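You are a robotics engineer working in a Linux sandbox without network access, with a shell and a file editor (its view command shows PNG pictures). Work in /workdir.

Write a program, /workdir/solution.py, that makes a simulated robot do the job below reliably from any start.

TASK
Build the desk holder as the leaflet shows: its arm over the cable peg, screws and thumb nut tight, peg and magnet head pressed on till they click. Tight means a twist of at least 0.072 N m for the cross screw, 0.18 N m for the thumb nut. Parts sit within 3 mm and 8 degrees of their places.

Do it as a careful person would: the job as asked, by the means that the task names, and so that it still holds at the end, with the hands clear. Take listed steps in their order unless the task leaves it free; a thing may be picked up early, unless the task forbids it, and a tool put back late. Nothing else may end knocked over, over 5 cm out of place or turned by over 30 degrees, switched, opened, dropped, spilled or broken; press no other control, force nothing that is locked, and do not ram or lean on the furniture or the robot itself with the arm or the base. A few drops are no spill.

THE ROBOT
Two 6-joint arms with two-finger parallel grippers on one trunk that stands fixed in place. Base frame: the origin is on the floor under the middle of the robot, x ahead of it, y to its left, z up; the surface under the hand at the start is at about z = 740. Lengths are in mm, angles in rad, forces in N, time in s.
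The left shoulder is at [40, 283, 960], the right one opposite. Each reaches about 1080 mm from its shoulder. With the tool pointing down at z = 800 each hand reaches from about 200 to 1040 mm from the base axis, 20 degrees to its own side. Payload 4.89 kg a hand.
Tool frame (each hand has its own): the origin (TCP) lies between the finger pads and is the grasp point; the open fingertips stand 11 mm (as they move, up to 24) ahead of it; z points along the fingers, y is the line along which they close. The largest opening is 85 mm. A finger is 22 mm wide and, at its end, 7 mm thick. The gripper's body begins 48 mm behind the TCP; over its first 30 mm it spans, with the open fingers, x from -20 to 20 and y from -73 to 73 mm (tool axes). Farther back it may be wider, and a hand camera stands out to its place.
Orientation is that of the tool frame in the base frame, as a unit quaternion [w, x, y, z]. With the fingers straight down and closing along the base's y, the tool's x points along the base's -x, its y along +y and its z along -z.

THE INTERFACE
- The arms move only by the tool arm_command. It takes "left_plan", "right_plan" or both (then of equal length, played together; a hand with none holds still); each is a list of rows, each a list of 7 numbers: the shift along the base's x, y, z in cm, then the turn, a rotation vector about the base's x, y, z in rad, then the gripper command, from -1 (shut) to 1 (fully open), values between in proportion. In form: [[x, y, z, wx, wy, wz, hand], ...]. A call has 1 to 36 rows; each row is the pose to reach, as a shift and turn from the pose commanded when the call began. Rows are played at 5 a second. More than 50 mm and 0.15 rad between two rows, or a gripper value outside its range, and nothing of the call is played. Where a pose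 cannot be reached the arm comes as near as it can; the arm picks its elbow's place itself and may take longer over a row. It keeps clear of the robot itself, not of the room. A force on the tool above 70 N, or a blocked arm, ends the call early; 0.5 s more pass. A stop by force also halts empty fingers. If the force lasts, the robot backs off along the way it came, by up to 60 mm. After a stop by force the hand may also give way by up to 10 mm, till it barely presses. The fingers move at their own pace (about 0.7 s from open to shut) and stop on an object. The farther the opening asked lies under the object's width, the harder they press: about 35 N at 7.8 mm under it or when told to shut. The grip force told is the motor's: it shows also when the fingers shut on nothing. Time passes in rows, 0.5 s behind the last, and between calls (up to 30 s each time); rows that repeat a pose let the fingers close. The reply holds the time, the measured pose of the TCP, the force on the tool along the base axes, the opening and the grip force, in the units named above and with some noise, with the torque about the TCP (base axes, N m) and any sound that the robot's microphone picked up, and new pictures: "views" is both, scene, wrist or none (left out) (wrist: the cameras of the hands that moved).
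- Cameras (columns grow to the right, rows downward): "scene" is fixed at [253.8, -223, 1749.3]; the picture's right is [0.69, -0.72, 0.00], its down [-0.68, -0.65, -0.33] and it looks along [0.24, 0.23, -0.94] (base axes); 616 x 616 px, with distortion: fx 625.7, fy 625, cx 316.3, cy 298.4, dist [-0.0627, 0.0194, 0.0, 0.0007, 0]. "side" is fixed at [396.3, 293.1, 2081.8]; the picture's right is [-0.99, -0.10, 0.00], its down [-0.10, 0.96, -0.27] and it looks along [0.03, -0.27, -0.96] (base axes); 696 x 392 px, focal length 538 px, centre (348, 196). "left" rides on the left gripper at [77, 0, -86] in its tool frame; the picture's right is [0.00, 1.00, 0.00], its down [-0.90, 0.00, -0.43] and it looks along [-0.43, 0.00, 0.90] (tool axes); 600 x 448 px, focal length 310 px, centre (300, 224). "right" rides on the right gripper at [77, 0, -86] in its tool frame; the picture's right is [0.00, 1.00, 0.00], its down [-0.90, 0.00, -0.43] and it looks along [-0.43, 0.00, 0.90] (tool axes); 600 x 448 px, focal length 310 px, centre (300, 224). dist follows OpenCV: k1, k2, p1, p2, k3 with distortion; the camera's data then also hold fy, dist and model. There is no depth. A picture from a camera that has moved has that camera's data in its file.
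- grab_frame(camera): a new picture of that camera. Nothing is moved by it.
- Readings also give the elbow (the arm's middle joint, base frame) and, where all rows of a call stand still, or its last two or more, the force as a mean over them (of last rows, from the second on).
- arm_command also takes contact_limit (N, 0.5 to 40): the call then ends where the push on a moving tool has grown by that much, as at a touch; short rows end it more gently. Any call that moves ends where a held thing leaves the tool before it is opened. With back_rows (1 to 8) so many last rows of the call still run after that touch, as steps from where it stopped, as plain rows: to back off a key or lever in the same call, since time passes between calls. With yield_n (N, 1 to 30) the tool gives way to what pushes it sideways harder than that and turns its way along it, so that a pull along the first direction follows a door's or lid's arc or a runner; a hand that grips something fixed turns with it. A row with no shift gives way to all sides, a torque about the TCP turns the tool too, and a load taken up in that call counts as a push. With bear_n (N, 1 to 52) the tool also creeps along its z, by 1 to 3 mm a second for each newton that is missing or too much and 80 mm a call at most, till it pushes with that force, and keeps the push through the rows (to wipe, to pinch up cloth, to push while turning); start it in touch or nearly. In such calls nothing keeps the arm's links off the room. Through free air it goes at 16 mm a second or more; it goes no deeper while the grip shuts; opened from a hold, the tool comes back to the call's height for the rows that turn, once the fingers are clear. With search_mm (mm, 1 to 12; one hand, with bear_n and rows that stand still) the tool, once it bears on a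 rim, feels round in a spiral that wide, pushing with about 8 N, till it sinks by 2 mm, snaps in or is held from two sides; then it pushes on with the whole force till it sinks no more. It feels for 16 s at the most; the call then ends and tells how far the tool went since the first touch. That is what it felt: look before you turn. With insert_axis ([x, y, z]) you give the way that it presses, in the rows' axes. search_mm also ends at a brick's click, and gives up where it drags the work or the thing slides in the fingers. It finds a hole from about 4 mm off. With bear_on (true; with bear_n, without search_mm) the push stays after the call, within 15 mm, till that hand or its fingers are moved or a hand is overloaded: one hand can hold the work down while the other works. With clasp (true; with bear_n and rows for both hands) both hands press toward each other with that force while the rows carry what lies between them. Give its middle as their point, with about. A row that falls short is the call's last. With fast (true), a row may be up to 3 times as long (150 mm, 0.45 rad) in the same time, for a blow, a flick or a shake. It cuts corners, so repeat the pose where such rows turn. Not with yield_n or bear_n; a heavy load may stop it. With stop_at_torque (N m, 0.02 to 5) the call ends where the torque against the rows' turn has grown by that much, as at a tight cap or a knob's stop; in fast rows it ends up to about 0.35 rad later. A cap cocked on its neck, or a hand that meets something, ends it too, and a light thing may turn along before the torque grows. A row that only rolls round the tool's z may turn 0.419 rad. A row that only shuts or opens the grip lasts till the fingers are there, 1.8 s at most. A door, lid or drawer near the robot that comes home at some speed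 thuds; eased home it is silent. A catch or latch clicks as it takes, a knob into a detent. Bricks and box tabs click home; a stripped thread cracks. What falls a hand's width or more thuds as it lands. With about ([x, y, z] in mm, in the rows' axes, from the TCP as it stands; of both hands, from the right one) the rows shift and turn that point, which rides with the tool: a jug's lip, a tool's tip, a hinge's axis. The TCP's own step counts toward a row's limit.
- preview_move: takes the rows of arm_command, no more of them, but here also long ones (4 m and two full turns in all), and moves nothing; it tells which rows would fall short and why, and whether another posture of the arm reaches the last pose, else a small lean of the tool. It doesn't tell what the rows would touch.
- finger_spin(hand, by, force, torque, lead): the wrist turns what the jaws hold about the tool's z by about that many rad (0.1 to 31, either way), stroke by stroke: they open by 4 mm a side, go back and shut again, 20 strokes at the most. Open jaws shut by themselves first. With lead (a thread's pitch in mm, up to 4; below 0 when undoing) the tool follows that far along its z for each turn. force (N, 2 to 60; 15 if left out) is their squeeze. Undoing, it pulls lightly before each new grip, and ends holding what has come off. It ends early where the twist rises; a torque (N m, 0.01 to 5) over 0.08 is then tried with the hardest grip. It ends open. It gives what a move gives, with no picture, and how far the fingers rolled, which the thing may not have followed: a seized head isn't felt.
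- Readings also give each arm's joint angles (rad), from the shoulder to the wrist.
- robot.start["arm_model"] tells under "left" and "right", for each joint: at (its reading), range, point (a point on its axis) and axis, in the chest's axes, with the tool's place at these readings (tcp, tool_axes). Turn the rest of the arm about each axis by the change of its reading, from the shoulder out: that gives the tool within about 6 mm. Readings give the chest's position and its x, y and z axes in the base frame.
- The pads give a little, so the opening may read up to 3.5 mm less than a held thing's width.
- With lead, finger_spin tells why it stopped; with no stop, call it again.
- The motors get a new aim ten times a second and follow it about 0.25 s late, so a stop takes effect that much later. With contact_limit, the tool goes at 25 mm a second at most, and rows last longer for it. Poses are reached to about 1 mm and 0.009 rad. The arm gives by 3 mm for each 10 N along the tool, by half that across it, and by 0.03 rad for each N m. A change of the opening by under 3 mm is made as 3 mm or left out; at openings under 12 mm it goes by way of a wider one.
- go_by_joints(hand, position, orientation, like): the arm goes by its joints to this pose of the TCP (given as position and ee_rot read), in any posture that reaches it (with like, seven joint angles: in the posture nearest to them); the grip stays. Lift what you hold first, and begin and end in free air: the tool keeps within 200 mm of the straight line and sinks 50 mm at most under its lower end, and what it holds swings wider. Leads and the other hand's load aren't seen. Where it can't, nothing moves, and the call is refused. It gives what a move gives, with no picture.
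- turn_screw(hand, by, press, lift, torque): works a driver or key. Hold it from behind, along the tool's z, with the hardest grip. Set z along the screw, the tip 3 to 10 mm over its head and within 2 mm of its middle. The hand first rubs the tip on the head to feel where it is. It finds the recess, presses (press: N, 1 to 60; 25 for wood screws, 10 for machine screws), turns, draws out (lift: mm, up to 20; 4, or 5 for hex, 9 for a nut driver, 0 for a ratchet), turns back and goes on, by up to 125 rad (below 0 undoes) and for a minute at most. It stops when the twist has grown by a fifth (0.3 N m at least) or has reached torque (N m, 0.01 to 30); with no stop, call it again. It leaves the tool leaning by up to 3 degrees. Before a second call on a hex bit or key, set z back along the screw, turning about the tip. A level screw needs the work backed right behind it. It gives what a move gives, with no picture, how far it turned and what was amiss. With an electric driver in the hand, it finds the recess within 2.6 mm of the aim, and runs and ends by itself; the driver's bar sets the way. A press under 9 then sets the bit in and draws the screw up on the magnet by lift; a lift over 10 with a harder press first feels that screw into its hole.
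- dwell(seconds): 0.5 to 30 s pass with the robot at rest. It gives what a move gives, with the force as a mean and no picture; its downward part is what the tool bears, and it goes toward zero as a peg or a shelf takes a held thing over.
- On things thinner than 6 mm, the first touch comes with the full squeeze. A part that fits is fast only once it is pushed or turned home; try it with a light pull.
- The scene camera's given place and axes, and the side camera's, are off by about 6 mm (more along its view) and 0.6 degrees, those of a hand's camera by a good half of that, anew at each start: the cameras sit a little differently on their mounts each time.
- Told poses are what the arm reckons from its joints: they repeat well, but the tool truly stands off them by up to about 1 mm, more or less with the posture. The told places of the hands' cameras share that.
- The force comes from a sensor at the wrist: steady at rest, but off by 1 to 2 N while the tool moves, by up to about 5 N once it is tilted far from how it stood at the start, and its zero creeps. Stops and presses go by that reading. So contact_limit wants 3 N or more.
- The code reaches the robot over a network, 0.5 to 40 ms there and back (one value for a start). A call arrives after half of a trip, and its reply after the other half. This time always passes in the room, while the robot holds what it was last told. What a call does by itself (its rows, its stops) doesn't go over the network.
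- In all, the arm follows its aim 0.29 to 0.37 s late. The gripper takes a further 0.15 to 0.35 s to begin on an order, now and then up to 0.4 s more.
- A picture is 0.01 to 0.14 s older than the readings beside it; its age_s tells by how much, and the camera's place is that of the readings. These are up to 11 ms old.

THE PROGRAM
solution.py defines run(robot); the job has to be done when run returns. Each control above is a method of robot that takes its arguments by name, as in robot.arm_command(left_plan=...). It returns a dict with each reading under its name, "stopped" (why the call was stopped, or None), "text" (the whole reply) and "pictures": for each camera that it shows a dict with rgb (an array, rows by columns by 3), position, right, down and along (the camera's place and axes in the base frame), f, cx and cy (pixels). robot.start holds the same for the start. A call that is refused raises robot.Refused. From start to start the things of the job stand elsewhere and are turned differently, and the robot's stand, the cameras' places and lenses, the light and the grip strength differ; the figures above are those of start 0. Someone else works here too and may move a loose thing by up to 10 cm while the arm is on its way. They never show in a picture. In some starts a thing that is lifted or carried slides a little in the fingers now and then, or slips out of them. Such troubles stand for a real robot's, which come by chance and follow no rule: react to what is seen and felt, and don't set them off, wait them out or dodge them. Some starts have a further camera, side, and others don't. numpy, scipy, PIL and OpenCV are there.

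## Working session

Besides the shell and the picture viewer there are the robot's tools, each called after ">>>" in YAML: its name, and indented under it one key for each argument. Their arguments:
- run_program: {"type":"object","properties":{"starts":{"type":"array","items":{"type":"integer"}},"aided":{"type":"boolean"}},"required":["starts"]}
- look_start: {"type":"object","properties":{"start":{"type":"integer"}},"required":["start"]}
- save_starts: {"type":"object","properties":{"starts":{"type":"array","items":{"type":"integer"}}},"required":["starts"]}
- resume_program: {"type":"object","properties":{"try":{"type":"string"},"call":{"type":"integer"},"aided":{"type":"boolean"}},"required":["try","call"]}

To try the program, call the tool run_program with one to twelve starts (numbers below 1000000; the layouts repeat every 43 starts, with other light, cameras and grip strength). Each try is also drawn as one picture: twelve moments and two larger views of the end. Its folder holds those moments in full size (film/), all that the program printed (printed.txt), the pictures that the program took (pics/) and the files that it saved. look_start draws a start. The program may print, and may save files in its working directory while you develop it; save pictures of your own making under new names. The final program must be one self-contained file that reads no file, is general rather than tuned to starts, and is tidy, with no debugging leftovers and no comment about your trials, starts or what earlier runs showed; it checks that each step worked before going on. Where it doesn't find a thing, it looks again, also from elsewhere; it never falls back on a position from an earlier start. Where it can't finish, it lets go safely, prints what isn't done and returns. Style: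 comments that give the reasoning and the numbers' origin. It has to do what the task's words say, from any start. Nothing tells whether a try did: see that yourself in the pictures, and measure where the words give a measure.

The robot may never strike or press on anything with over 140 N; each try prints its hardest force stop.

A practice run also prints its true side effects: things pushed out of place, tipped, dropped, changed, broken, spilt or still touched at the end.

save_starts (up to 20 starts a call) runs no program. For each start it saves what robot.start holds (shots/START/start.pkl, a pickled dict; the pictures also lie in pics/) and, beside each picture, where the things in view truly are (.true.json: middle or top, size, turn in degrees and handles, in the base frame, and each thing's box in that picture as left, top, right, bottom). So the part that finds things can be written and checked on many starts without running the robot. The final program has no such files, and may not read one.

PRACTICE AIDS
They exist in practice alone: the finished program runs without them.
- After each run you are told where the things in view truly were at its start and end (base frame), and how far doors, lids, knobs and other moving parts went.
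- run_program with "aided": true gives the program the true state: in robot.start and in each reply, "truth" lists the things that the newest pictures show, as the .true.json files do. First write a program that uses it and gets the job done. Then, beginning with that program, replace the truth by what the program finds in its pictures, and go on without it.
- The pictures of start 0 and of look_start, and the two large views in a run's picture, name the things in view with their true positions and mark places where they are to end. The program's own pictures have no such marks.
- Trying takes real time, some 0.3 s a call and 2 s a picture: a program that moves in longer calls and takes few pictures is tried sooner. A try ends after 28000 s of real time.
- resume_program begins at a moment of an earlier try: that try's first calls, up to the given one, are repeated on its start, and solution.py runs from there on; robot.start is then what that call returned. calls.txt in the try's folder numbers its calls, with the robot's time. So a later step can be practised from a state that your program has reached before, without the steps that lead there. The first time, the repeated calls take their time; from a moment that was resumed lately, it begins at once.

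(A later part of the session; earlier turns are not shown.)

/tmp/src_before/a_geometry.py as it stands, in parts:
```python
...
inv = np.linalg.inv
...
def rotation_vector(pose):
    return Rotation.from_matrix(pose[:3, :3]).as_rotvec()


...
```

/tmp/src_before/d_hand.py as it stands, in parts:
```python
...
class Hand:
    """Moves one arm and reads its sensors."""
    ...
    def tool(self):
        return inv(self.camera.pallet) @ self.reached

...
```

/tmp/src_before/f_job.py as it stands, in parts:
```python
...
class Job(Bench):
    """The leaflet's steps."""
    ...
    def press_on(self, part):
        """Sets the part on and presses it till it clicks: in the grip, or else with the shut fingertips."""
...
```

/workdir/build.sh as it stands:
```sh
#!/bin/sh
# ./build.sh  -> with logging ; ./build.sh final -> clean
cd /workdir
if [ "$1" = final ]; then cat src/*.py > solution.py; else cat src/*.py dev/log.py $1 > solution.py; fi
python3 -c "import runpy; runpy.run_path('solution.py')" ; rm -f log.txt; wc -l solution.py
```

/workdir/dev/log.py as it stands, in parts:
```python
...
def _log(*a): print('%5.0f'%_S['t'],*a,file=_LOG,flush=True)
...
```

View /workdir/runs/038_start70/film.png

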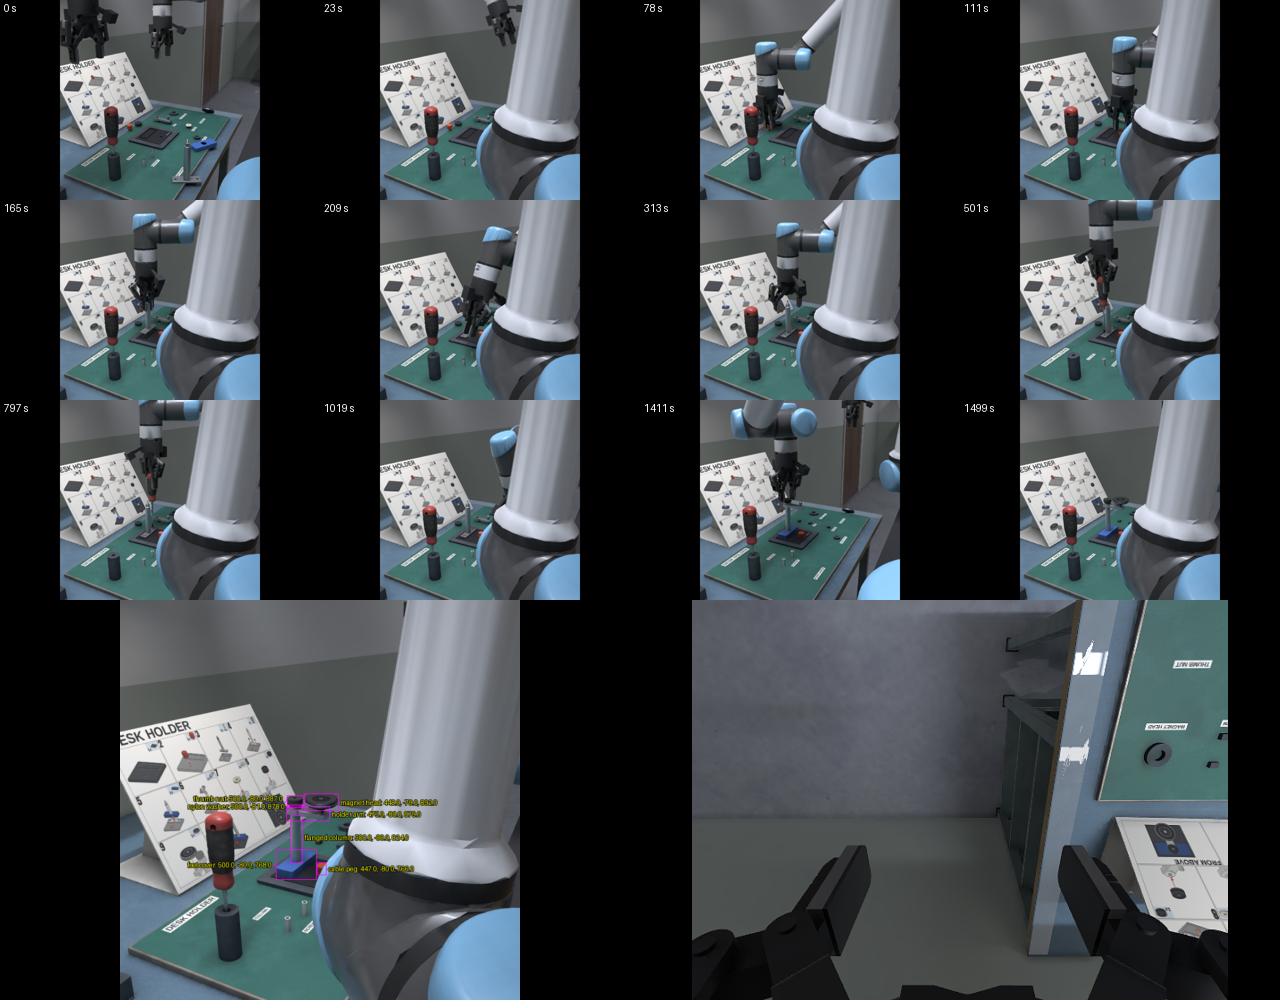

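```bash
cd /workdir && cp solution.py /workdir/dev/clean_038.py && ./build.sh && df -h /workdir | tail -1
```

```text
2124 solution.py
/dev/vda        252G  6.4G   75G   8% /
```

>>> run_program:
  starts: [71,72,73,74,75,76,77,78,79,80,81,82]
  aided: true

```text
start 71: the program ran to its end; ended at 1540 s after 654 calls; force stops 0; side effects: none; picture: runs/039_start71/film.png
truly, at the start (base frame, mm): flanged column middle [406.0, -12.0, 815.0], turned 168.0 degrees; foot cover middle [289.0, 147.0, 759.0], turned -17.0 degrees; holder arm middle [510.0, -60.0, 773.0], turned -90.0 degrees; nylon washer middle [395.0, -60.0, 762.0], turned -90.0 degrees; cross screw middle [415.0, 240.0, 771.0], turned -90.0 degrees; cross screw middle [415.0, 190.0, 771.0], turned -90.0 degrees; thumb nut middle [289.0, -1.0, 759.0], turned 19.0 degrees; magnet head middle [570.0, 72.0, 761.0], turned 167.0 degrees; cable peg middle [365.0, -142.0, 764.0], turned -19.0 degrees; cross screwdriver middle [453.0, 328.0, 854.0], turned 81.0 degrees; weighted base middle [475.0, 70.0, 758.0], turned -90.0 degrees; desk holder leaflet middle [767.0, 15.0, 873.0], turned -80.0 degrees; desk holder pallet middle [435.0, 70.0, 781.0], turned -90.0 degrees; red-sealed box middle [606.0, 533.0, 807.0], turned -90.0 degrees; green-sealed box middle [548.0, 535.0, 807.0], turned -90.0 degrees; blue-sealed box middle [664.0, 535.0, 807.0], turned -90.0 degrees
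truly, at the end (base frame, mm): flanged column middle [500.0, 70.0, 824.0], turned -90.0 degrees; foot cover middle [500.0, 70.0, 768.0], turned -90.0 degrees; holder arm middle [475.0, 70.0, 879.0], turned -90.0 degrees; nylon washer middle [500.0, 69.0, 878.0], turned -91.0 degrees; thumb nut middle [500.0, 70.0, 887.0], turned -11.0 degrees; magnet head middle [448.0, 70.0, 892.0], turned 167.0 degrees; cable peg middle [447.0, 70.0, 766.0], turned -23.0 degrees; green-sealed box middle [548.0, 535.0, 807.0], turned -90.0 degrees; red-sealed box middle [606.0, 533.0, 807.0], turned -90.0 degrees; blue-sealed box middle [664.0, 535.0, 807.0], turned -90.0 degrees; export carton right bottom flap middle [550.0, 755.0, 744.0], turned to -0.0 degrees (shut 90.0, open 0.0); cross screwdriver middle [456.0, 327.0, 854.0], turned 103.0 degrees; export carton back bottom flap middle [546.0, 785.0, 751.0], turned to 0.0 degrees (shut 90.0, open 0.0); ribbed foam stand middle [635.0, 535.0, 757.0], turned -90.0 degrees; orange-sealed box middle [722.0, 533.0, 807.0], turned -90.0 degrees
truly, parts that move: export carton back bottom flap turns from 90 (shut) to 0 (open) degrees: 0 at the start, 0 to 0 on the way, 0 at the end; export carton right bottom flap turns from 90 (shut) to 0 (open) degrees: -0 at the start, -0 to -0 on the way, -0 at the end
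The desk holder is built.

start 72: the program ran to its end; ended at 1462 s after 650 calls; force stops 0; side effects: none; picture: runs/039_start72/film.png
truly, at the start (base frame, mm): flanged column middle [594.0, -175.0, 815.0], turned 85.0 degrees; foot cover middle [342.0, 85.0, 759.0], turned -80.0 degrees; holder arm middle [510.0, -160.0, 773.0], turned -90.0 degrees; nylon washer middle [395.0, -160.0, 762.0], turned -90.0 degrees; cross screw middle [415.0, 140.0, 771.0], turned -90.0 degrees; cross screw middle [415.0, 90.0, 771.0], turned -90.0 degrees; thumb nut middle [395.0, -313.0, 759.0], turned 33.0 degrees; magnet head middle [503.0, -296.0, 761.0], turned 91.0 degrees; cable peg middle [430.0, 45.0, 764.0], turned 156.0 degrees; cross screwdriver middle [453.0, 228.0, 854.0], turned 81.0 degrees; desk holder leaflet middle [769.0, 0.0, 873.0], turned -89.0 degrees; red-sealed box middle [606.0, 433.0, 807.0], turned -90.0 degrees; blue-sealed box middle [664.0, 435.0, 807.0], turned -90.0 degrees; green-sealed box middle [548.0, 435.0, 807.0], turned -90.0 degrees; orange-sealed box middle [722.0, 433.0, 807.0], turned -90.0 degrees; ribbed foam stand middle [635.0, 435.0, 757.0], turned -90.0 degrees
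truly, at the end (base frame, mm): flanged column middle [500.0, -30.0, 824.0], turned 90.0 degrees; foot cover middle [500.0, -30.0, 768.0], turned -90.0 degrees; holder arm middle [475.0, -30.0, 879.0], turned -90.0 degrees; nylon washer middle [500.0, -31.0, 878.0], turned -75.0 degrees; thumb nut middle [500.0, -30.0, 887.0], turned 19.0 degrees; magnet head middle [448.0, -30.0, 892.0], turned 120.0 degrees; cable peg middle [447.0, -30.0, 766.0], turned 161.0 degrees; export carton back bottom flap middle [546.0, 685.0, 751.0], turned to 0.0 degrees (shut 90.0, open 0.0); green-sealed box middle [548.0, 435.0, 807.0], turned -90.0 degrees; red-sealed box middle [606.0, 433.0, 807.0], turned -90.0 degrees; export carton back wall middle [660.0, 685.0, 751.0], turned to 178.0 degrees (shut 90.0, open 0.0); blue-sealed box middle [664.0, 435.0, 807.0], turned -90.0 degrees; export carton left bottom flap middle [550.0, 865.0, 748.0], turned to 0.0 degrees (shut 90.0, open 0.0)
truly, parts that move: export carton back bottom flap turns from 90 (shut) to 0 (open) degrees: 0 at the start, 0 to 0 on the way, 0 at the end; export carton back wall turns from 90 (shut) to 0 (open) degrees: 178 at the start, 178 to 178 on the way, 178 at the end; export carton left bottom flap turns from 90 (shut) to 0 (open) degrees: 0 at the start, 0 to 0 on the way, 0 at the end; export carton right bottom flap turns from 90 (shut) to 0 (open) degrees: -0 at the start, -0 to -0 on the way, -0 at the end
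The desk holder is built.

start 73: the program ran to its end; ended at 2128 s after 1113 calls; force stops 0; side effects: none; picture: runs/039_start73/film.png
truly, at the start (base frame, mm): flanged column middle [464.0, 103.0, 815.0], turned 179.0 degrees; foot cover middle [357.0, 201.0, 759.0], turned -179.0 degrees; holder arm middle [560.0, -110.0, 773.0], turned -90.0 degrees; nylon washer middle [445.0, -110.0, 762.0], turned -90.0 degrees; cross screw middle [465.0, 190.0, 771.0], turned -90.0 degrees; cross screw middle [465.0, 140.0, 771.0], turned -90.0 degrees; thumb nut middle [490.0, -190.0, 759.0], turned -105.0 degrees; magnet head middle [407.0, -263.0, 761.0], turned 169.0 degrees; cable peg middle [352.0, -65.0, 764.0], turned 21.0 degrees; cross screwdriver middle [503.0, 278.0, 854.0], turned 81.0 degrees; green-sealed box middle [598.0, 485.0, 807.0], turned -90.0 degrees; red-sealed box middle [656.0, 483.0, 807.0], turned -90.0 degrees; blue-sealed box middle [714.0, 485.0, 807.0], turned -90.0 degrees; orange-sealed box middle [772.0, 483.0, 807.0], turned -90.0 degrees; ribbed foam stand middle [685.0, 485.0, 757.0], turned -90.0 degrees; weighted base middle [525.0, 20.0, 758.0], turned -90.0 degrees
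truly, at the end (base frame, mm): flanged column middle [550.0, 19.0, 824.0], turned -90.0 degrees; foot cover middle [549.0, 19.0, 768.0], turned 90.0 degrees; holder arm middle [525.0, 19.0, 879.0], turned -90.0 degrees; nylon washer middle [550.0, 19.0, 878.0], turned -90.0 degrees; cross screw middle [550.0, -9.0, 763.0], turned 23.0 degrees; cross screw middle [550.0, 49.0, 763.0], turned 106.0 degrees; thumb nut middle [550.0, 19.0, 887.0], turned -124.0 degrees; magnet head middle [498.0, 19.0, 892.0], turned 170.0 degrees; cable peg middle [497.0, 20.0, 766.0], turned 15.0 degrees; green-sealed box middle [598.0, 485.0, 807.0], turned -90.0 degrees; red-sealed box middle [656.0, 483.0, 807.0], turned -90.0 degrees; blue-sealed box middle [714.0, 485.0, 807.0], turned -90.0 degrees; cross screwdriver middle [505.0, 277.0, 854.0], turned 72.0 degrees
truly, parts that move: export carton back bottom flap turns from 90 (shut) to 0 (open) degrees: 0 at the start, 0 to 0 on the way, 0 at the end; export carton right bottom flap turns from 90 (shut) to 0 (open) degrees: -0 at the start, -0 to -0 on the way, -0 at the end
Starting over with setting the column in its pocket: the column has shifted in the fingers
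Starting over with setting the second screw in: stopped in row 8 (right hand): the held thing left the tool; t
Starting over with tightening the screws: the screwdriver has shifted in the fingers
Starting over with tightening the screws: stopped in row 10 (right hand): the held thing left the tool; the co
Starting over with tightening the screws: stopped in row 16 (left hand): the held thing left the tool; the com
Starting over with tightening the screws: the screwdriver slipped
The desk holder is built.

start 74: the program ran to its end; ended at 1630 s after 720 calls; force stops 0; side effects: none; picture: runs/039_start74/film.png
truly, at the start (base frame, mm): flanged column middle [459.0, -31.0, 815.0], turned -169.0 degrees; foot cover middle [440.0, 68.0, 759.0], turned 30.0 degrees; holder arm middle [610.0, -160.0, 773.0], turned -90.0 degrees; nylon washer middle [495.0, -160.0, 762.0], turned -90.0 degrees; cross screw middle [515.0, 140.0, 771.0], turned -90.0 degrees; cross screw middle [515.0, 90.0, 771.0], turned -90.0 degrees; thumb nut middle [681.0, -88.0, 759.0], turned -141.0 degrees; magnet head middle [443.0, -264.0, 761.0], turned 70.0 degrees; cable peg middle [555.0, 96.0, 764.0], turned -166.0 degrees; cross screwdriver middle [553.0, 228.0, 854.0], turned 81.0 degrees; red-sealed box middle [706.0, 433.0, 807.0], turned -90.0 degrees; green-sealed box middle [648.0, 435.0, 807.0], turned -90.0 degrees; blue-sealed box middle [764.0, 435.0, 807.0], turned -90.0 degrees; orange-sealed box middle [822.0, 433.0, 807.0], turned -90.0 degrees; ribbed foam stand middle [735.0, 435.0, 757.0], turned -90.0 degrees; weighted base middle [575.0, -30.0, 758.0], turned -90.0 degrees
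truly, at the end (base frame, mm): flanged column middle [600.0, -31.0, 824.0], turned -90.0 degrees; foot cover middle [599.0, -30.0, 768.0], turned 90.0 degrees; holder arm middle [574.0, -31.0, 879.0], turned -90.0 degrees; nylon washer middle [600.0, -31.0, 878.0], turned -90.0 degrees; thumb nut middle [600.0, -31.0, 887.0], turned -166.0 degrees; magnet head middle [547.0, -31.0, 892.0], turned 74.0 degrees; cable peg middle [547.0, -30.0, 766.0], turned -166.0 degrees; export carton back bottom flap middle [646.0, 685.0, 751.0], turned to 0.0 degrees (shut 90.0, open 0.0); green-sealed box middle [648.0, 435.0, 807.0], turned -90.0 degrees
truly, parts that move: export carton back bottom flap turns from 90 (shut) to 0 (open) degrees: 0 at the start, 0 to 0 on the way, 0 at the end; export carton right bottom flap turns from 90 (shut) to 0 (open) degrees: -0 at the start, -0 to -0 on the way, -0 at the end
The desk holder is built.

start 75: the program ran to its end; ended at 1479 s after 646 calls; force stops 0; side effects: none; picture: runs/039_start75/film.png
truly, at the start (base frame, mm): flanged column middle [279.0, -68.0, 815.0], turned 138.0 degrees; foot cover middle [300.0, 30.0, 759.0], turned 32.0 degrees; holder arm middle [460.0, -210.0, 773.0], turned -90.0 degrees; nylon washer middle [345.0, -210.0, 762.0], turned -90.0 degrees; cross screw middle [365.0, 90.0, 771.0], turned -90.0 degrees; thumb nut middle [250.0, -176.0, 759.0], turned -9.0 degrees; magnet head middle [251.0, -256.0, 761.0], turned -51.0 degrees; cable peg middle [387.0, -237.0, 764.0], turned 113.0 degrees; desk holder leaflet middle [707.0, -70.0, 873.0], turned -82.0 degrees; cross screwdriver middle [403.0, 178.0, 854.0], turned 81.0 degrees; weighted base middle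 [425.0, -80.0, 758.0], turned -90.0 degrees; desk holder pallet middle [385.0, -80.0, 781.0], turned -90.0 degrees
truly, at the end (base frame, mm): flanged column middle [450.0, -81.0, 824.0], turned 90.0 degrees; foot cover middle [449.0, -81.0, 768.0], turned -90.0 degrees; holder arm middle [424.0, -81.0, 879.0], turned -91.0 degrees; nylon washer middle [450.0, -80.0, 878.0], turned -80.0 degrees; cross screw middle [450.0, -109.0, 763.0], turned -35.0 degrees; thumb nut middle [450.0, -81.0, 887.0], turned -13.0 degrees; magnet head middle [398.0, -80.0, 892.0], turned -37.0 degrees; cable peg middle [397.0, -80.0, 766.0], turned 112.0 degrees; export carton back wall middle [610.0, 635.0, 751.0], turned to 178.0 degrees (shut 90.0, open 0.0); green-sealed box middle [498.0, 385.0, 807.0], turned -90.0 degrees; red-sealed box middle [556.0, 383.0, 807.0], turned -90.0 degrees; blue-sealed box middle [614.0, 385.0, 807.0], turned -90.0 degrees; export carton left wall middle [610.0, 815.0, 748.0], turned to 2.0 degrees (shut 90.0, open 0.0)
truly, parts that move: export carton back bottom flap turns from 90 (shut) to 0 (open) degrees: 0 at the start, 0 to 0 on the way, 0 at the end; export carton back wall turns from 90 (shut) to 0 (open) degrees: 178 at the start, 178 to 178 on the way, 178 at the end; export carton right bottom flap turns from 90 (shut) to 0 (open) degrees: -0 at the start, -0 to -0 on the way, -0 at the end; export carton left wall turns from 90 (shut) to 0 (open) degrees: 2 at the start, 2 to 2 on the way, 2 at the end
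The desk holder is built.

start 76: the program ran to its end; ended at 1477 s after 656 calls; force stops 0; side effects: none; picture: runs/039_start76/film.png
truly, at the start (base frame, mm): flanged column middle [721.0, 94.0, 815.0], turned 149.0 degrees; foot cover middle [480.0, -80.0, 759.0], turned 107.0 degrees; holder arm middle [660.0, -160.0, 773.0], turned -90.0 degrees; nylon washer middle [545.0, -160.0, 762.0], turned -90.0 degrees; cross screw middle [565.0, 140.0, 771.0], turned -90.0 degrees; cross screw middle [565.0, 90.0, 771.0], turned -90.0 degrees; thumb nut middle [709.0, -91.0, 759.0], turned 135.0 degrees; magnet head middle [459.0, -244.0, 761.0], turned -142.0 degrees; cable peg middle [489.0, -9.0, 764.0], turned -165.0 degrees; cross screwdriver middle [603.0, 228.0, 854.0], turned 81.0 degrees; green-sealed box middle [698.0, 435.0, 807.0], turned -90.0 degrees; red-sealed box middle [756.0, 433.0, 807.0], turned -90.0 degrees; blue-sealed box middle [814.0, 435.0, 807.0], turned -90.0 degrees; weighted base middle [625.0, -30.0, 758.0], turned -90.0 degrees; desk holder pallet middle [585.0, -30.0, 781.0], turned -90.0 degrees; ribbed foam stand middle [785.0, 435.0, 757.0], turned -90.0 degrees
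truly, at the end (base frame, mm): flanged column middle [650.0, -31.0, 824.0], turned -90.0 degrees; foot cover middle [649.0, -30.0, 768.0], turned -90.0 degrees; holder arm middle [624.0, -31.0, 879.0], turned -90.0 degrees; nylon washer middle [650.0, -31.0, 878.0], turned -90.0 degrees; thumb nut middle [650.0, -31.0, 887.0], turned 116.0 degrees; magnet head middle [598.0, -30.0, 892.0], turned -128.0 degrees; cable peg middle [597.0, -30.0, 766.0], turned -166.0 degrees; export carton back bottom flap middle [696.0, 685.0, 751.0], turned to 0.0 degrees (shut 90.0, open 0.0); green-sealed box middle [698.0, 435.0, 807.0], turned -90.0 degrees
truly, parts that move: export carton back bottom flap turns from 90 (shut) to 0 (open) degrees: 0 at the start, 0 to 0 on the way, 0 at the end
Starting over with tightening the screws: the screwdriver slipped
The desk holder is built.

start 77: the program ran to its end; ended at 1502 s after 640 calls; force stops 0; side effects: none; picture: runs/039_start77/film.png
truly, at the start (base frame, mm): flanged column middle [366.0, 112.0, 815.0], turned -131.0 degrees; foot cover middle [427.0, 205.0, 759.0], turned -180.0 degrees; holder arm middle [560.0, -160.0, 773.0], turned -90.0 degrees; nylon washer middle [445.0, -160.0, 762.0], turned -90.0 degrees; cross screw middle [465.0, 140.0, 771.0], turned -90.0 degrees; cross screw middle [465.0, 90.0, 771.0], turned -90.0 degrees; thumb nut middle [573.0, -325.0, 759.0], turned -102.0 degrees; magnet head middle [434.0, -271.0, 761.0], turned -94.0 degrees; cable peg middle [482.0, -180.0, 764.0], turned -85.0 degrees; cross screwdriver middle [503.0, 229.0, 854.0], turned 81.0 degrees; green-sealed box middle [598.0, 435.0, 807.0], turned -90.0 degrees; red-sealed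 box middle [656.0, 433.0, 807.0], turned -90.0 degrees; weighted base middle [525.0, -30.0, 758.0], turned -90.0 degrees; desk holder leaflet middle [818.0, -10.0, 873.0], turned -85.0 degrees; blue-sealed box middle [714.0, 435.0, 807.0], turned -90.0 degrees; desk holder pallet middle [485.0, -30.0, 781.0], turned -90.0 degrees
truly, at the end (base frame, mm): flanged column middle [550.0, -30.0, 824.0], turned -90.0 degrees; foot cover middle [550.0, -30.0, 768.0], turned -90.0 degrees; holder arm middle [524.0, -30.0, 879.0], turned -90.0 degrees; nylon washer middle [550.0, -30.0, 878.0], turned -94.0 degrees; thumb nut middle [550.0, -30.0, 887.0], turned -125.0 degrees; magnet head middle [498.0, -30.0, 892.0], turned -93.0 degrees; cable peg middle [497.0, -30.0, 766.0], turned -86.0 degrees; export carton back bottom flap middle [596.0, 685.0, 751.0], turned to 0.0 degrees (shut 90.0, open 0.0); green-sealed box middle [598.0, 435.0, 807.0], turned -90.0 degrees; export carton right bottom flap middle [600.0, 655.0, 744.0], turned to -0.0 degrees (shut 90.0, open 0.0); red-sealed box middle [656.0, 433.0, 807.0], turned -90.0 degrees; export carton front bottom flap middle [596.0, 835.0, 742.0], turned to 0.0 degrees (shut 90.0, open 0.0)
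truly, parts that move: export carton back bottom flap turns from 90 (shut) to 0 (open) degrees: 0 at the start, 0 to 0 on the way, 0 at the end; export carton right bottom flap turns from 90 (shut) to 0 (open) degrees: -0 at the start, -0 to -0 on the way, -0 at the end; export carton front bottom flap turns from 90 (shut) to 0 (open) degrees: 0 at the start, 0 to 0 on the way, 0 at the end
The desk holder is built.

start 78: the program ran to its end; ended at 1484 s after 704 calls; force stops 0; side effects: none; picture: runs/039_start78/film.png
truly, at the start (base frame, mm): flanged column middle [546.0, 254.0, 815.0], turned 95.0 degrees; foot cover middle [303.0, 195.0, 759.0], turned -118.0 degrees; holder arm middle [510.0, -60.0, 773.0], turned -90.0 degrees; nylon washer middle [395.0, -60.0, 762.0], turned -90.0 degrees; cross screw middle [415.0, 240.0, 771.0], turned -90.0 degrees; cross screw middle [415.0, 190.0, 771.0], turned -90.0 degrees; thumb nut middle [362.0, 94.0, 759.0], turned -9.0 degrees; magnet head middle [460.0, -140.0, 761.0], turned 103.0 degrees; cable peg middle [253.0, 99.0, 750.0], turned 90.0 degrees; red-sealed box middle [606.0, 533.0, 807.0], turned -90.0 degrees; blue-sealed box middle [664.0, 535.0, 807.0], turned -90.0 degrees; green-sealed box middle [548.0, 535.0, 807.0], turned -90.0 degrees; orange-sealed box middle [722.0, 533.0, 807.0], turned -90.0 degrees; cross screwdriver middle [453.0, 329.0, 854.0], turned 81.0 degrees; ribbed foam stand middle [635.0, 535.0, 757.0], turned -90.0 degrees; desk holder leaflet middle [726.0, 128.0, 873.0], turned -91.0 degrees
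truly, at the end (base frame, mm): flanged column middle [500.0, 70.0, 824.0], turned 90.0 degrees; foot cover middle [500.0, 70.0, 768.0], turned -90.0 degrees; holder arm middle [474.0, 70.0, 879.0], turned -91.0 degrees; nylon washer middle [500.0, 70.0, 878.0], turned -91.0 degrees; thumb nut middle [500.0, 70.0, 887.0], turned -39.0 degrees; magnet head middle [448.0, 71.0, 892.0], turned 97.0 degrees; cable peg middle [447.0, 70.0, 766.0], turned 79.0 degrees; green-sealed box middle [548.0, 535.0, 807.0], turned -90.0 degrees; red-sealed box middle [606.0, 533.0, 807.0], turned -90.0 degrees; blue-sealed box middle [664.0, 535.0, 807.0], turned -90.0 degrees; export carton right bottom flap middle [550.0, 755.0, 744.0], turned to -0.0 degrees (shut 90.0, open 0.0); cross screwdriver middle [457.0, 328.0, 854.0], turned 115.0 degrees; export carton back bottom flap middle [546.0, 785.0, 751.0], turned to 0.0 degrees (shut 90.0, open 0.0); ribbed foam stand middle [635.0, 535.0, 757.0], turned -90.0 degrees; orange-sealed box middle [722.0, 533.0, 807.0], turned -90.0 degrees; export carton back wall middle [660.0, 785.0, 751.0], turned to 178.0 degrees (shut 90.0, open 0.0)
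truly, parts that move: export carton right bottom flap turns from 90 (shut) to 0 (open) degrees: -0 at the start, -0 to -0 on the way, -0 at the end; export carton back bottom flap turns from 90 (shut) to 0 (open) degrees: 0 at the start, 0 to 0 on the way, 0 at the end; export carton back wall turns from 90 (shut) to 0 (open) degrees: 178 at the start, 178 to 178 on the way, 178 at the end
Starting over with pressing in the cable peg: the hand fell short of its aim
The desk holder is built.

start 79: the program ran to its end; ended at 1878 s after 999 calls; force stops 0; side effects: none; picture: runs/039_start79/film.png
truly, at the start (base frame, mm): flanged column middle [325.0, 229.0, 815.0], turned -84.0 degrees; foot cover middle [247.0, 350.0, 759.0], turned 12.0 degrees; holder arm middle [460.0, -10.0, 773.0], turned -90.0 degrees; nylon washer middle [345.0, -10.0, 762.0], turned -90.0 degrees; cross screw middle [365.0, 290.0, 771.0], turned -90.0 degrees; cross screw middle [365.0, 240.0, 771.0], turned -90.0 degrees; thumb nut middle [552.0, 120.0, 753.0], turned -96.0 degrees; magnet head middle [541.0, -149.0, 761.0], turned 18.0 degrees; cable peg middle [302.0, -82.0, 764.0], turned -169.0 degrees; cross screwdriver middle [403.0, 378.0, 854.0], turned 81.0 degrees; desk holder leaflet middle [708.0, 95.0, 873.0], turned -86.0 degrees; green-sealed box middle [498.0, 585.0, 807.0], turned -90.0 degrees; red-sealed box middle [556.0, 583.0, 807.0], turned -90.0 degrees; blue-sealed box middle [614.0, 585.0, 807.0], turned -90.0 degrees; weighted base middle [425.0, 120.0, 758.0], turned -90.0 degrees; orange-sealed box middle [672.0, 583.0, 807.0], turned -90.0 degrees
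truly, at the end (base frame, mm): flanged column middle [450.0, 120.0, 824.0], turned -89.0 degrees; foot cover middle [449.0, 120.0, 768.0], turned -90.0 degrees; holder arm middle [425.0, 120.0, 879.0], turned -90.0 degrees; nylon washer middle [450.0, 120.0, 878.0], turned -90.0 degrees; thumb nut middle [450.0, 120.0, 887.0], turned 178.0 degrees; magnet head middle [398.0, 120.0, 892.0], turned 24.0 degrees; cable peg middle [397.0, 120.0, 766.0], turned -101.0 degrees; green-sealed box middle [498.0, 585.0, 807.0], turned -90.0 degrees; red-sealed box middle [556.0, 583.0, 807.0], turned -90.0 degrees; blue-sealed box middle [614.0, 585.0, 807.0], turned -90.0 degrees; cross screwdriver middle [406.0, 377.0, 854.0], turned 101.0 degrees; orange-sealed box middle [672.0, 583.0, 807.0], turned -90.0 degrees; ribbed foam stand middle [585.0, 585.0, 757.0], turned -90.0 degrees; export carton right bottom flap middle [500.0, 805.0, 744.0], turned to -0.0 degrees (shut 90.0, open 0.0); export carton back bottom flap middle [496.0, 835.0, 751.0], turned to 0.0 degrees (shut 90.0, open 0.0); export carton back wall middle [610.0, 835.0, 751.0], turned to 178.0 degrees (shut 90.0, open 0.0)
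truly, parts that move: export carton right bottom flap turns from 90 (shut) to 0 (open) degrees: -0 at the start, -0 to -0 on the way, -0 at the end; export carton back bottom flap turns from 90 (shut) to 0 (open) degrees: 0 at the start, 0 to 0 on the way, 0 at the end; export carton back wall turns from 90 (shut) to 0 (open) degrees: 178 at the start, 178 to 178 on the way, 178 at the end
Starting over with pressing in the cable peg: the cable peg is no longer where it was
Starting over with pressing in the cable peg: there is no way to grip the cable peg
Starting over with screwing the thumb nut tight: stopped in row 13 (left hand): the held thing left the tool; 
The desk holder is built.

start 80: the program ran to its end; ended at 1462 s after 664 calls; force stops 0; side effects: none; picture: runs/039_start80/film.png
truly, at the start (base frame, mm): flanged column middle [391.0, -19.0, 815.0], turned 176.0 degrees; foot cover middle [281.0, 89.0, 759.0], turned -62.0 degrees; holder arm middle [510.0, -60.0, 773.0], turned -90.0 degrees; nylon washer middle [395.0, -60.0, 762.0], turned -90.0 degrees; cross screw middle [415.0, 240.0, 771.0], turned -90.0 degrees; cross screw middle [415.0, 190.0, 771.0], turned -90.0 degrees; thumb nut middle [291.0, 0.0, 759.0], turned 38.0 degrees; magnet head middle [411.0, -248.0, 757.0], turned 27.0 degrees; cable peg middle [289.0, 277.0, 764.0], turned 51.0 degrees; cross screwdriver middle [453.0, 329.0, 854.0], turned 81.0 degrees; green-sealed box middle [548.0, 535.0, 807.0], turned -90.0 degrees; red-sealed box middle [606.0, 533.0, 807.0], turned -90.0 degrees; blue-sealed box middle [664.0, 535.0, 807.0], turned -90.0 degrees; desk holder leaflet middle [765.0, 72.0, 873.0], turned -77.0 degrees; orange-sealed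 box middle [722.0, 533.0, 807.0], turned -90.0 degrees; weighted base middle [475.0, 70.0, 758.0], turned -90.0 degrees
truly, at the end (base frame, mm): flanged column middle [500.0, 70.0, 824.0], turned 90.0 degrees; foot cover middle [500.0, 70.0, 768.0], turned -90.0 degrees; holder arm middle [475.0, 70.0, 879.0], turned -91.0 degrees; nylon washer middle [501.0, 70.0, 878.0], turned -91.0 degrees; thumb nut middle [500.0, 70.0, 887.0], turned 24.0 degrees; magnet head middle [449.0, 71.0, 892.0], turned 70.0 degrees; cable peg middle [447.0, 70.0, 766.0], turned 46.0 degrees; green-sealed box middle [548.0, 535.0, 807.0], turned -90.0 degrees; red-sealed box middle [606.0, 533.0, 807.0], turned -90.0 degrees; blue-sealed box middle [664.0, 535.0, 807.0], turned -90.0 degrees; cross screwdriver middle [456.0, 330.0, 854.0], turned 105.0 degrees; export carton right bottom flap middle [550.0, 755.0, 744.0], turned to -0.0 degrees (shut 90.0, open 0.0); export carton back bottom flap middle [546.0, 785.0, 751.0], turned to 0.0 degrees (shut 90.0, open 0.0); ribbed foam stand middle [635.0, 535.0, 757.0], turned -90.0 degrees; orange-sealed box middle [722.0, 533.0, 807.0], turned -90.0 degrees
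truly, parts that move: export carton right bottom flap turns from 90 (shut) to 0 (open) degrees: -0 at the start, -0 to -0 on the way, -0 at the end; export carton back bottom flap turns from 90 (shut) to 0 (open) degrees: 0 at the start, 0 to 0 on the way, 0 at the end
The desk holder is built.

start 81: the program ran to its end; ended at 1704 s after 806 calls; force stops 0; side effects: none; picture: runs/039_start81/film.png
truly, at the start (base frame, mm): flanged column middle [427.0, 25.0, 815.0], turned 60.0 degrees; foot cover middle [342.0, 169.0, 759.0], turned 29.0 degrees; holder arm middle [560.0, -110.0, 773.0], turned -90.0 degrees; nylon washer middle [445.0, -110.0, 762.0], turned -90.0 degrees; cross screw middle [465.0, 190.0, 771.0], turned -90.0 degrees; thumb nut middle [612.0, -47.0, 759.0], turned 136.0 degrees; magnet head middle [364.0, -95.0, 761.0], turned -87.0 degrees; cable peg middle [572.0, 200.0, 764.0], turned -79.0 degrees; cross screwdriver middle [503.0, 278.0, 854.0], turned 81.0 degrees; green-sealed box middle [598.0, 485.0, 807.0], turned -90.0 degrees; red-sealed box middle [656.0, 483.0, 807.0], turned -90.0 degrees; desk holder leaflet middle [810.0, -14.0, 873.0], turned -86.0 degrees; blue-sealed box middle [714.0, 485.0, 807.0], turned -90.0 degrees; orange-sealed box middle [772.0, 483.0, 807.0], turned -90.0 degrees; weighted base middle [525.0, 20.0, 758.0], turned -90.0 degrees; ribbed foam stand middle [685.0, 485.0, 757.0], turned -90.0 degrees
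truly, at the end (base frame, mm): flanged column middle [550.0, 20.0, 824.0], turned 90.0 degrees; foot cover middle [550.0, 21.0, 768.0], turned 90.0 degrees; holder arm middle [525.0, 20.0, 879.0], turned -91.0 degrees; nylon washer middle [550.0, 20.0, 878.0], turned -93.0 degrees; cross screw middle [550.0, -9.0, 763.0], turned 20.0 degrees; thumb nut middle [550.0, 20.0, 887.0], turned 80.0 degrees; magnet head middle [498.0, 21.0, 892.0], turned -133.0 degrees; cable peg middle [497.0, 20.0, 766.0], turned -140.0 degrees; green-sealed box middle [598.0, 485.0, 807.0], turned -90.0 degrees; red-sealed box middle [656.0, 483.0, 807.0], turned -90.0 degrees; export carton back bottom flap middle [596.0, 735.0, 751.0], turned to 0.0 degrees (shut 90.0, open 0.0); export carton right bottom flap middle [600.0, 705.0, 744.0], turned to -0.0 degrees (shut 90.0, open 0.0); blue-sealed box middle [714.0, 485.0, 807.0], turned -90.0 degrees
truly, parts that move: export carton back bottom flap turns from 90 (shut) to 0 (open) degrees: 0 at the start, 0 to 0 on the way, 0 at the end; export carton right bottom flap turns from 90 (shut) to 0 (open) degrees: -0 at the start, -0 to -0 on the way, -0 at the end
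Starting over with tightening the screws: the screwdriver has swivelled in the fingers
Starting over with sliding the foot cover on: stopped in row 9 (right hand): the held thing left the tool; the
The desk holder is built.

start 82: the program ran to its end; ended at 1828 s after 918 calls; force stops 0; side effects: none; picture: runs/039_start82/film.png
truly, at the start (base frame, mm): flanged column middle [299.0, 321.0, 815.0], turned 141.0 degrees; foot cover middle [287.0, 87.0, 759.0], turned 106.0 degrees; holder arm middle [510.0, -60.0, 773.0], turned -90.0 degrees; nylon washer middle [395.0, -60.0, 762.0], turned -90.0 degrees; cross screw middle [415.0, 240.0, 771.0], turned -90.0 degrees; cross screw middle [415.0, 190.0, 771.0], turned -90.0 degrees; thumb nut middle [472.0, -156.0, 759.0], turned -56.0 degrees; magnet head middle [579.0, -207.0, 761.0], turned -28.0 degrees; cable peg middle [509.0, 189.0, 764.0], turned -52.0 degrees; cross screwdriver middle [453.0, 329.0, 854.0], turned 81.0 degrees; green-sealed box middle [548.0, 535.0, 807.0], turned -90.0 degrees; red-sealed box middle [606.0, 533.0, 807.0], turned -90.0 degrees; blue-sealed box middle [664.0, 535.0, 807.0], turned -90.0 degrees; orange-sealed box middle [722.0, 533.0, 807.0], turned -90.0 degrees; ribbed foam stand middle [635.0, 535.0, 757.0], turned -90.0 degrees; weighted base middle [475.0, 70.0, 758.0], turned -90.0 degrees
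truly, at the end (base frame, mm): flanged column middle [499.0, 70.0, 824.0], turned 90.0 degrees; foot cover middle [499.0, 70.0, 768.0], turned 90.0 degrees; holder arm middle [474.0, 70.0, 879.0], turned -91.0 degrees; nylon washer middle [499.0, 70.0, 878.0], turned -91.0 degrees; thumb nut middle [499.0, 70.0, 887.0], turned -92.0 degrees; magnet head middle [447.0, 71.0, 892.0], turned -27.0 degrees; cable peg middle [447.0, 70.0, 766.0], turned -56.0 degrees; green-sealed box middle [548.0, 535.0, 807.0], turned -90.0 degrees; red-sealed box middle [606.0, 533.0, 807.0], turned -90.0 degrees; blue-sealed box middle [664.0, 535.0, 807.0], turned -90.0 degrees; export carton back bottom flap middle [546.0, 785.0, 751.0], turned to 0.0 degrees (shut 90.0, open 0.0); cross screwdriver middle [455.0, 326.0, 854.0], turned 95.0 degrees; ribbed foam stand middle [635.0, 535.0, 757.0], turned -90.0 degrees; orange-sealed box middle [722.0, 533.0, 807.0], turned -90.0 degrees; export carton back wall middle [660.0, 785.0, 751.0], turned to 178.0 degrees (shut 90.0, open 0.0)
truly, parts that move: export carton right bottom flap turns from 90 (shut) to 0 (open) degrees: -0 at the start, -0 to -0 on the way, -0 at the end; export carton back bottom flap turns from 90 (shut) to 0 (open) degrees: 0 at the start, 0 to 0 on the way, 0 at the end; export carton back wall turns from 90 (shut) to 0 (open) degrees: 178 at the start, 178 to 178 on the way, 178 at the end
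Starting over with setting the second screw in: stopped in row 11 (right hand): the held thing left the tool; 
Starting over with tightening the screws: the screwdriver would not go in
Starting over with setting the arm on: stopped in row 6 (left hand): the held thing left the tool; the command
Starting over with setting the arm on: stopped in row 3 (left hand): the held thing left the tool; the command
The desk holder is built.
```

```bash
cd /workdir
grep -a -B7 -A2 "PRINT.*fell short" runs/039_start78/log.txt | cut -c1-330; echo; grep -a -B8 "PRINT.*screwdriver slipped" runs/039_start76/log.txt runs/039_start73/log.txt -h | cut -c1-200; echo; grep -a -B22 "PRINT.*would not go in" runs/039_start82/log.txt | cut -c1-170
```

```text
  177    #125 arm_comma {'bear_n': 10, 'search_mm': 4, 'insert_axis': [0, 0, -1]} p [457.4, 59.2, 793.9] F [-0.3, 0.3, -1.1] T -0.14 w 19.5 ['went: [-0.7, -0.3, -0.5]', 'stopped in row 8 (right hand): it sank and bears again, or is held from two sides']
  178    #126 arm_comma {'bear_n': 10, 'insert_axis': [0, 0, -1]} p [458.0, 58.9, 793.0] F [-2.4, -1.7, 8.5] T -0.08 w 19.5 []
  192 track [base [v22 v23]] -> None [fit(40.1 0.0 0.0 t0.0 y0.3) s0.78 m962]
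  192 measure [cable peg] -> 4.88 [fit(11.8 -0.1 6.9 t0.3 y0.3) s0.68 m320 fit(12.3 0.0 6.9 t2.2 y0.3) s0.72 m348] v23 true(12 -1 19 t1)
  200    #143 arm_comma {'contact_limit': 4} p [446.6, 70.8, 806.2] F [0.1, -0.4, 1.1] T 0.01 w 0.0 ['touch']
  202    #144 arm_comma {'bear_n': 25} p [446.8, 70.7, 801.6] F [-4.4, -5.9, 26.5] T 0.0 w 0.0 ['heard: snap']
  204    #145 arm_comma {'bear_n': 25} p [446.8, 70.7, 801.6] F [-4.6, -6.0, 26.6] T 0.0 w 0.0 []
  207 PRINT Starting over with pressing in the cable peg: the hand fell short of its aim
  215 track [base [v24 v25]] -> None [fit(40.2 -0.1 0.0 t0.0 y0.3) s0.83 m1052]
  215 measure [cable peg] -> 0.45 [fit(12.1 -0.2 2.4 t0.2 y0.3) s0.68 m313 fit(12.6 -0.1 2.3 t1.5 y0.3) s0.69 m325] v25 true(12 -1 15 t0)

  950 feel [] -> [-1.64 -0.02] [ 66.37 -29.71 196.79]
  972 check_hold v52 d [ 0.   -0.18 -7.08] [ 0.05 -0.19 -0.  ] fit(19.7 255.2 94.8 t0.3 y0.1) s0.79 m171
  974 check_hold v53 d [-0.01 -0.2   0.  ] [ 0.05 -0.    0.  ] fit(19.3 254.7 87.8 t0.2 y0.1) s0.78 m169
  978 feel [] -> [-0.93  0.  ] [ 21.33 255.54 252.65]
  980    home_in err [0.28 0.37 0.24] [-3.17  0.6   1.32]
  982    #401 arm_comma {'contact_limit': 4} p [605.8, 225.3, 979.9] F [0.9, 0.9, 0.5] T 0.01 w 0.0 ['stopped in row 7 (left hand): the held thing left the tool']
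  982 !! lower Retry the screwdriver slipped v53 
  982 !! set_down Retry the screwdriver slipped v53 
  982 PRINT Starting over with tightening the screws: the screwdriver slipped
--
  777 check_hold v87 d [0.   0.03 0.  ] [ 0.01 -0.    0.  ] fit(145.1 88.0 23.4 t84.8 y107.1) s0.76 m472
  777 pick [screwdriver] -> None v87 (145.6 88.2 3.6 t85.0 y104.8) w33.6
  790 check_hold v88 d [ 0.   -0.1   0.01] [ 0.03 -0.   -0.05] fit(20.5 255.1 87.3 t0.2 y0.1) s0.75 m465
  794 feel [] -> [4.25 0.08] [  3.25 255.4  266.69]
  797    home_in err [-0.69  0.54 -0.27] [-1.46 -3.09  0.41]
  802    #533 arm_comma {'contact_limit': 4} p [487.1, 275.7, 957.2] F [4.0, -0.7, 5.6] T 0.15 w 25.3 ['touch']
  802 !! lower Retry the screwdriver slipped v88 
  802 !! set_down Retry the screwdriver slipped v88 
  802 PRINT Starting over with tightening the screws: the screwdriver slipped

 1128    #522 arm_comma {'contact_limit': 4} p [446.1, 323.8, 985.9] F [-0.7, -1.2, 0.5] T -0.01 w 29.3 ['touch']
 1130    #523 arm_comma {'bear_n': 4} p [446.2, 323.8, 985.9] F [-1.1, -1.2, 3.4] T -0.01 w 29.3 []
 1130 lower [] -> 70.21 
 1134 check_hold v69 d [-0.    0.03  0.  ] [-0. -0.  0.] fit(19.2 254.6 87.1 t0.2 y0.1) s0.70 m145
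 1138 feel [] -> [-0.45 -0.  ] [ 19.01 254.34 251.49]
 1140    home_in err [-0.81  1.09 -0.29] [-2.35 -4.    2.34]
 1142    #533 arm_comma {'contact_limit': 4} p [462.4, 326.3, 986.0] F [-0.7, -1.3, 0.4] T -0.01 w 29.3 ['touch']
 1144    #534 arm_comma {'bear_n': 4} p [461.6, 326.1, 986.2] F [0.0, -1.3, 3.0] T 0.0 w 29.3 []
 1144 lower [] -> 70.51 
 1148 check_hold v70 d [ 0.   -0.03  0.  ] [ 0.01 -0.    0.  ] fit(19.5 254.6 87.7 t0.3 y0.1) s0.68 m138
 1152 feel [] -> [-0.74 -0.01] [ 20.41 255.12 251.81]
 1154    home_in err [ 1.29  1.37 -0.54] [-4.49  3.99  2.36]
 1156    #544 arm_comma {'contact_limit': 4} p [443.9, 326.5, 985.9] F [-0.3, -1.2, 0.2] T -0.01 w 29.3 ['touch']
 1158    #545 arm_comma {'bear_n': 4} p [444.0, 326.5, 985.9] F [-0.9, -1.2, 3.0] T -0.01 w 29.3 []
 1158 lower [] -> 70.27 
 1162 check_hold v71 d [ 0.   -0.05  0.  ] [ 0.02 -0.   -0.  ] fit(19.8 254.3 87.1 t0.3 y0.1) s0.69 m142
 1166 feel [] -> [-0.36 -0.02] [ 20.03 253.1  251.93]
 1169    home_in err [-0.3  -0.82 -0.17] [5.17 0.02 2.35]
 1170    #555 arm_comma {'contact_limit': 4} p [466.6, 324.2, 985.8] F [-0.7, -1.1, 1.1] T 0.0 w 29.3 ['touch']
 1172    #556 arm_comma {'bear_n': 4} p [466.7, 324.2, 985.8] F [-1.1, -1.1, 3.2] T 0.0 w 29.3 []
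 1172 lower [] -> 70.13 
 1174 !! set_down Retry the screwdriver would not go in v71 
 1174 PRINT Starting over with tightening the screws: the screwdriver would not go in
```

```bash
cd /workdir && sed -n 143,152p runs/039_start78/calls.txt; grep -a -c "fell short" runs/03[3-9]*/log.txt | grep -v ":0"; grep -a -h -B2 "PRINT.*fell short" runs/03[3-7]*/log.txt | cut -c1-200 | head -30; sed -n 1,60p dev/log.py | cut -c1-220
```

```text
143 200.2 s arm_command
144 202.4 s arm_command
145 203.8 s arm_command
146 204.8 s arm_command
147 204.9 s preview_move
148 205.0 s preview_move
149 207.2 s arm_command
150 207.3 s preview_move
151 207.3 s preview_move
152 209.1 s arm_command
runs/039_start78/log.txt:1


# ======== dev logging ========
import pickle as _pk, time as _time, traceback as _tb
_LOG=open('log.txt','w'); _S={'t':0,'truth':{},'n':0}
np.set_printoptions(suppress=True,precision=2,linewidth=200)
def _log(*a): print('%5.0f'%_S['t'],*a,file=_LOG,flush=True)
def _show(T,sh=None):
    if T is None: return 'None'
    p=T[:3,3] if sh is None else apply(T,sh.middle)
    return '(%.1f %.1f %.1f t%.1f y%.1f)'%(*p,degrees_between(T[:3,2],Z),np.degrees(np.arctan2(T[1,0],T[0,0])))
def _att(T):
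    a=np.degrees(attitude(T)); return '[%.0f %.0f %.0f lean %.0f %.0f spin %.0f]'%(*T[:3,3],*a)
def _f(x):
    if isinstance(x,Fit): return 'fit%s s%.2f m%d'%(_show(x.pose),x.share,x.merit)
    if isinstance(x,Plan): return 'plan %s pick%s put%s open%d grip%s/%s final=%d'%(x.hand.name,_att(x.pose@x.hold),_att(x.goal@x.hold),x.opening,np.round(x.grip.point),'%.1f w%.1f a%.1f'%(x.grip.past,x.grip.width,apply(
    if isinstance(x,Part): return x.name
    if isinstance(x,View): return 'v%d'%x.n
    if isinstance(x,np.ndarray) and x.shape==(4,4): return _show(x)
    if isinstance(x,(list,tuple)): return '['+' '.join(map(_f,x))+']'
    if isinstance(x,float): return '%.2f'%x
    return '' if callable(x) else str(x)
def _wrap(cls,name,args=True,extra=None):
    f=getattr(cls,name)
    def g(self,*a,**k):
        try: r=f(self,*a,**k)
        except (Retry,GiveUp) as e: _log('!!',name,type(e).__name__,str(e)[:200],'v%d'%_S['n'],_f(_FL[-4:]) if name=='measure' else ''); raise
        _log(name,_f(a if args is True else a[:args]),'->',_f(r),extra(self) if extra else ''); return r
    setattr(cls,name,g)
class _Spy:
    def __init__(s,r): s.r=r; s.start=r.start; s.Refused=r.Refused; s.k=0
    def __getattr__(s,n):
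        def f(**k):
            r=getattr(s.r,n)(**k); s.k+=1; _S['k']=s.k; _S['t']=r.get('t',_S['t']); _S['last']=r.get('truth')
            ex=[l[:330] for l in r['text'].split('\n') if not l.startswith(('left_','right_','chest','t:','every row','stops so far')) and 'joints allow' not in l]
            if n=='preview_move' and ex: _log('   preview',ex[0][:130])
            elif n not in('grab_frame','preview_move','dwell') and (ex or 'bear_n' in k or n!='arm_command'):
                h=k.get('hand') or ('left' if 'left_plan' in k else 'right')
                _log('   #%d'%s.k,n[:9],{a:b for a,b in k.items() if 'plan' not in a and n=='arm_command'},'p',r[h+'_position'],'F',r[h+'_ft_force'],'T',r[h+'_torque'][2],'w',r[h+'_gripper_width'],['touch' if 'changed by
            return r
        return f
_take=Camera.take
def _take2(self,picture,tool,opening):
    v=_take(self,picture,tool,opening); _S['n']+=1; v.n=_S['n']; _S['seen']=_S['last']
    _pk.dump(dict(picture={**picture,'rgb':None},png=cv2.imencode('.png',picture['rgb'])[1],call=_S['k'],hand=_S['job'].hand.name,opening=opening,pallet=self.pallet,error=self.error,mount=self.told_mount,cast=self.cast,t
    return v
Camera.take=_take2
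_init=Job.__init__
def _init2(self,r): _S['job']=self; _init(self,r)
Job.__init__=_init2
_hi=Hand.home_in
def _hi2(self,target,*a,**k):
    r=_hi(self,target,*a,**k); _log('   home_in err',(self.tool-target)[:3,3],rotation_vector(self.tool@inv(target))*1e3); return r
Hand.home_in=_hi2
_ch=Job.check_hold
def _ch2(self,view,*a,**k):
    b=self.held; r=_ch(self,view,*a,**k); _log('check_hold',_f(view),'d',(self.held-b)[:3,3],np.degrees(rotation_vector(self.held@inv(b))),_f(r)); return r
Job.check_hold=_ch2
_at=Job.attempt
def _at2(self,name,*a):
```

```bash
cd /workdir && cat > /tmp/m.py <<'E'
_pl=Hand.play
def _pl2(self,poses,**o):
    t=poses[-1]; r=_pl(self,poses,**o); _log('   play',len(poses),o,'err',(self.tool-t)[:3,3],rotation_vector(self.tool@inv(t))*1e3,'F',self.force); return r
Hand.play=_pl2
_st=Job.steps
def _x(self):
    self.peg.tight=False; self.press_on(self.peg)
Job.steps=lambda self:_st(self)[:2]+[('again',lambda:_x(self))]
E
./build.sh /tmp/m.py
```

```text
2132 solution.py
```

>>> run_program:
  starts: [78]
  aided: true

```text
start 78: the program ran to its end; ended at 249 s after 189 calls; force stops 0; side effects: none; picture: runs/040_start78/film.png
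truly, at the start (base frame, mm): flanged column middle [546.0, 254.0, 815.0], turned 95.0 degrees; foot cover middle [303.0, 195.0, 759.0], turned -118.0 degrees; holder arm middle [510.0, -60.0, 773.0], turned -90.0 degrees; nylon washer middle [395.0, -60.0, 762.0], turned -90.0 degrees; cross screw middle [415.0, 240.0, 771.0], turned -90.0 degrees; cross screw middle [415.0, 190.0, 771.0], turned -90.0 degrees; thumb nut middle [362.0, 94.0, 759.0], turned -9.0 degrees; magnet head middle [460.0, -140.0, 761.0], turned 103.0 degrees; cable peg middle [253.0, 99.0, 750.0], turned 90.0 degrees; red-sealed box middle [606.0, 533.0, 807.0], turned -90.0 degrees; blue-sealed box middle [664.0, 535.0, 807.0], turned -90.0 degrees; green-sealed box middle [548.0, 535.0, 807.0], turned -90.0 degrees; orange-sealed box middle [722.0, 533.0, 807.0], turned -90.0 degrees; cross screwdriver middle [453.0, 329.0, 854.0], turned 81.0 degrees; ribbed foam stand middle [635.0, 535.0, 757.0], turned -90.0 degrees; desk holder leaflet middle [726.0, 128.0, 873.0], turned -91.0 degrees
truly, at the end (base frame, mm): flanged column middle [546.0, 254.0, 815.0], turned 95.0 degrees; foot cover middle [303.0, 195.0, 759.0], turned -118.0 degrees; holder arm middle [510.0, -60.0, 773.0], turned -90.0 degrees; nylon washer middle [395.0, -60.0, 762.0], turned -90.0 degrees; cross screw middle [415.0, 240.0, 771.0], turned -90.0 degrees; cross screw middle [415.0, 190.0, 771.0], turned -90.0 degrees; thumb nut middle [362.0, 94.0, 759.0], turned -9.0 degrees; magnet head middle [460.0, -140.0, 761.0], turned 103.0 degrees; cable peg middle [447.0, 70.0, 766.0], turned -11.0 degrees; green-sealed box middle [548.0, 535.0, 807.0], turned -90.0 degrees; red-sealed box middle [606.0, 533.0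, 807.0], turned -90.0 degrees; blue-sealed box middle [664.0, 535.0, 807.0], turned -90.0 degrees; cross screwdriver middle [453.0, 329.0, 854.0], turned 81.0 degrees; export carton back bottom flap middle [546.0, 785.0, 751.0], turned to 0.0 degrees (shut 90.0, open 0.0); ribbed foam stand middle [635.0, 535.0, 757.0], turned -90.0 degrees; orange-sealed box middle [722.0, 533.0, 807.0], turned -90.0 degrees
truly, parts that move: export carton right bottom flap turns from 90 (shut) to 0 (open) degrees: -0 at the start, -0 to -0 on the way, -0 at the end; export carton back bottom flap turns from 90 (shut) to 0 (open) degrees: 0 at the start, 0 to 0 on the way, 0 at the end
Starting over with pressing in the cable peg: the hand fell short of its aim
The desk holder is built.
```

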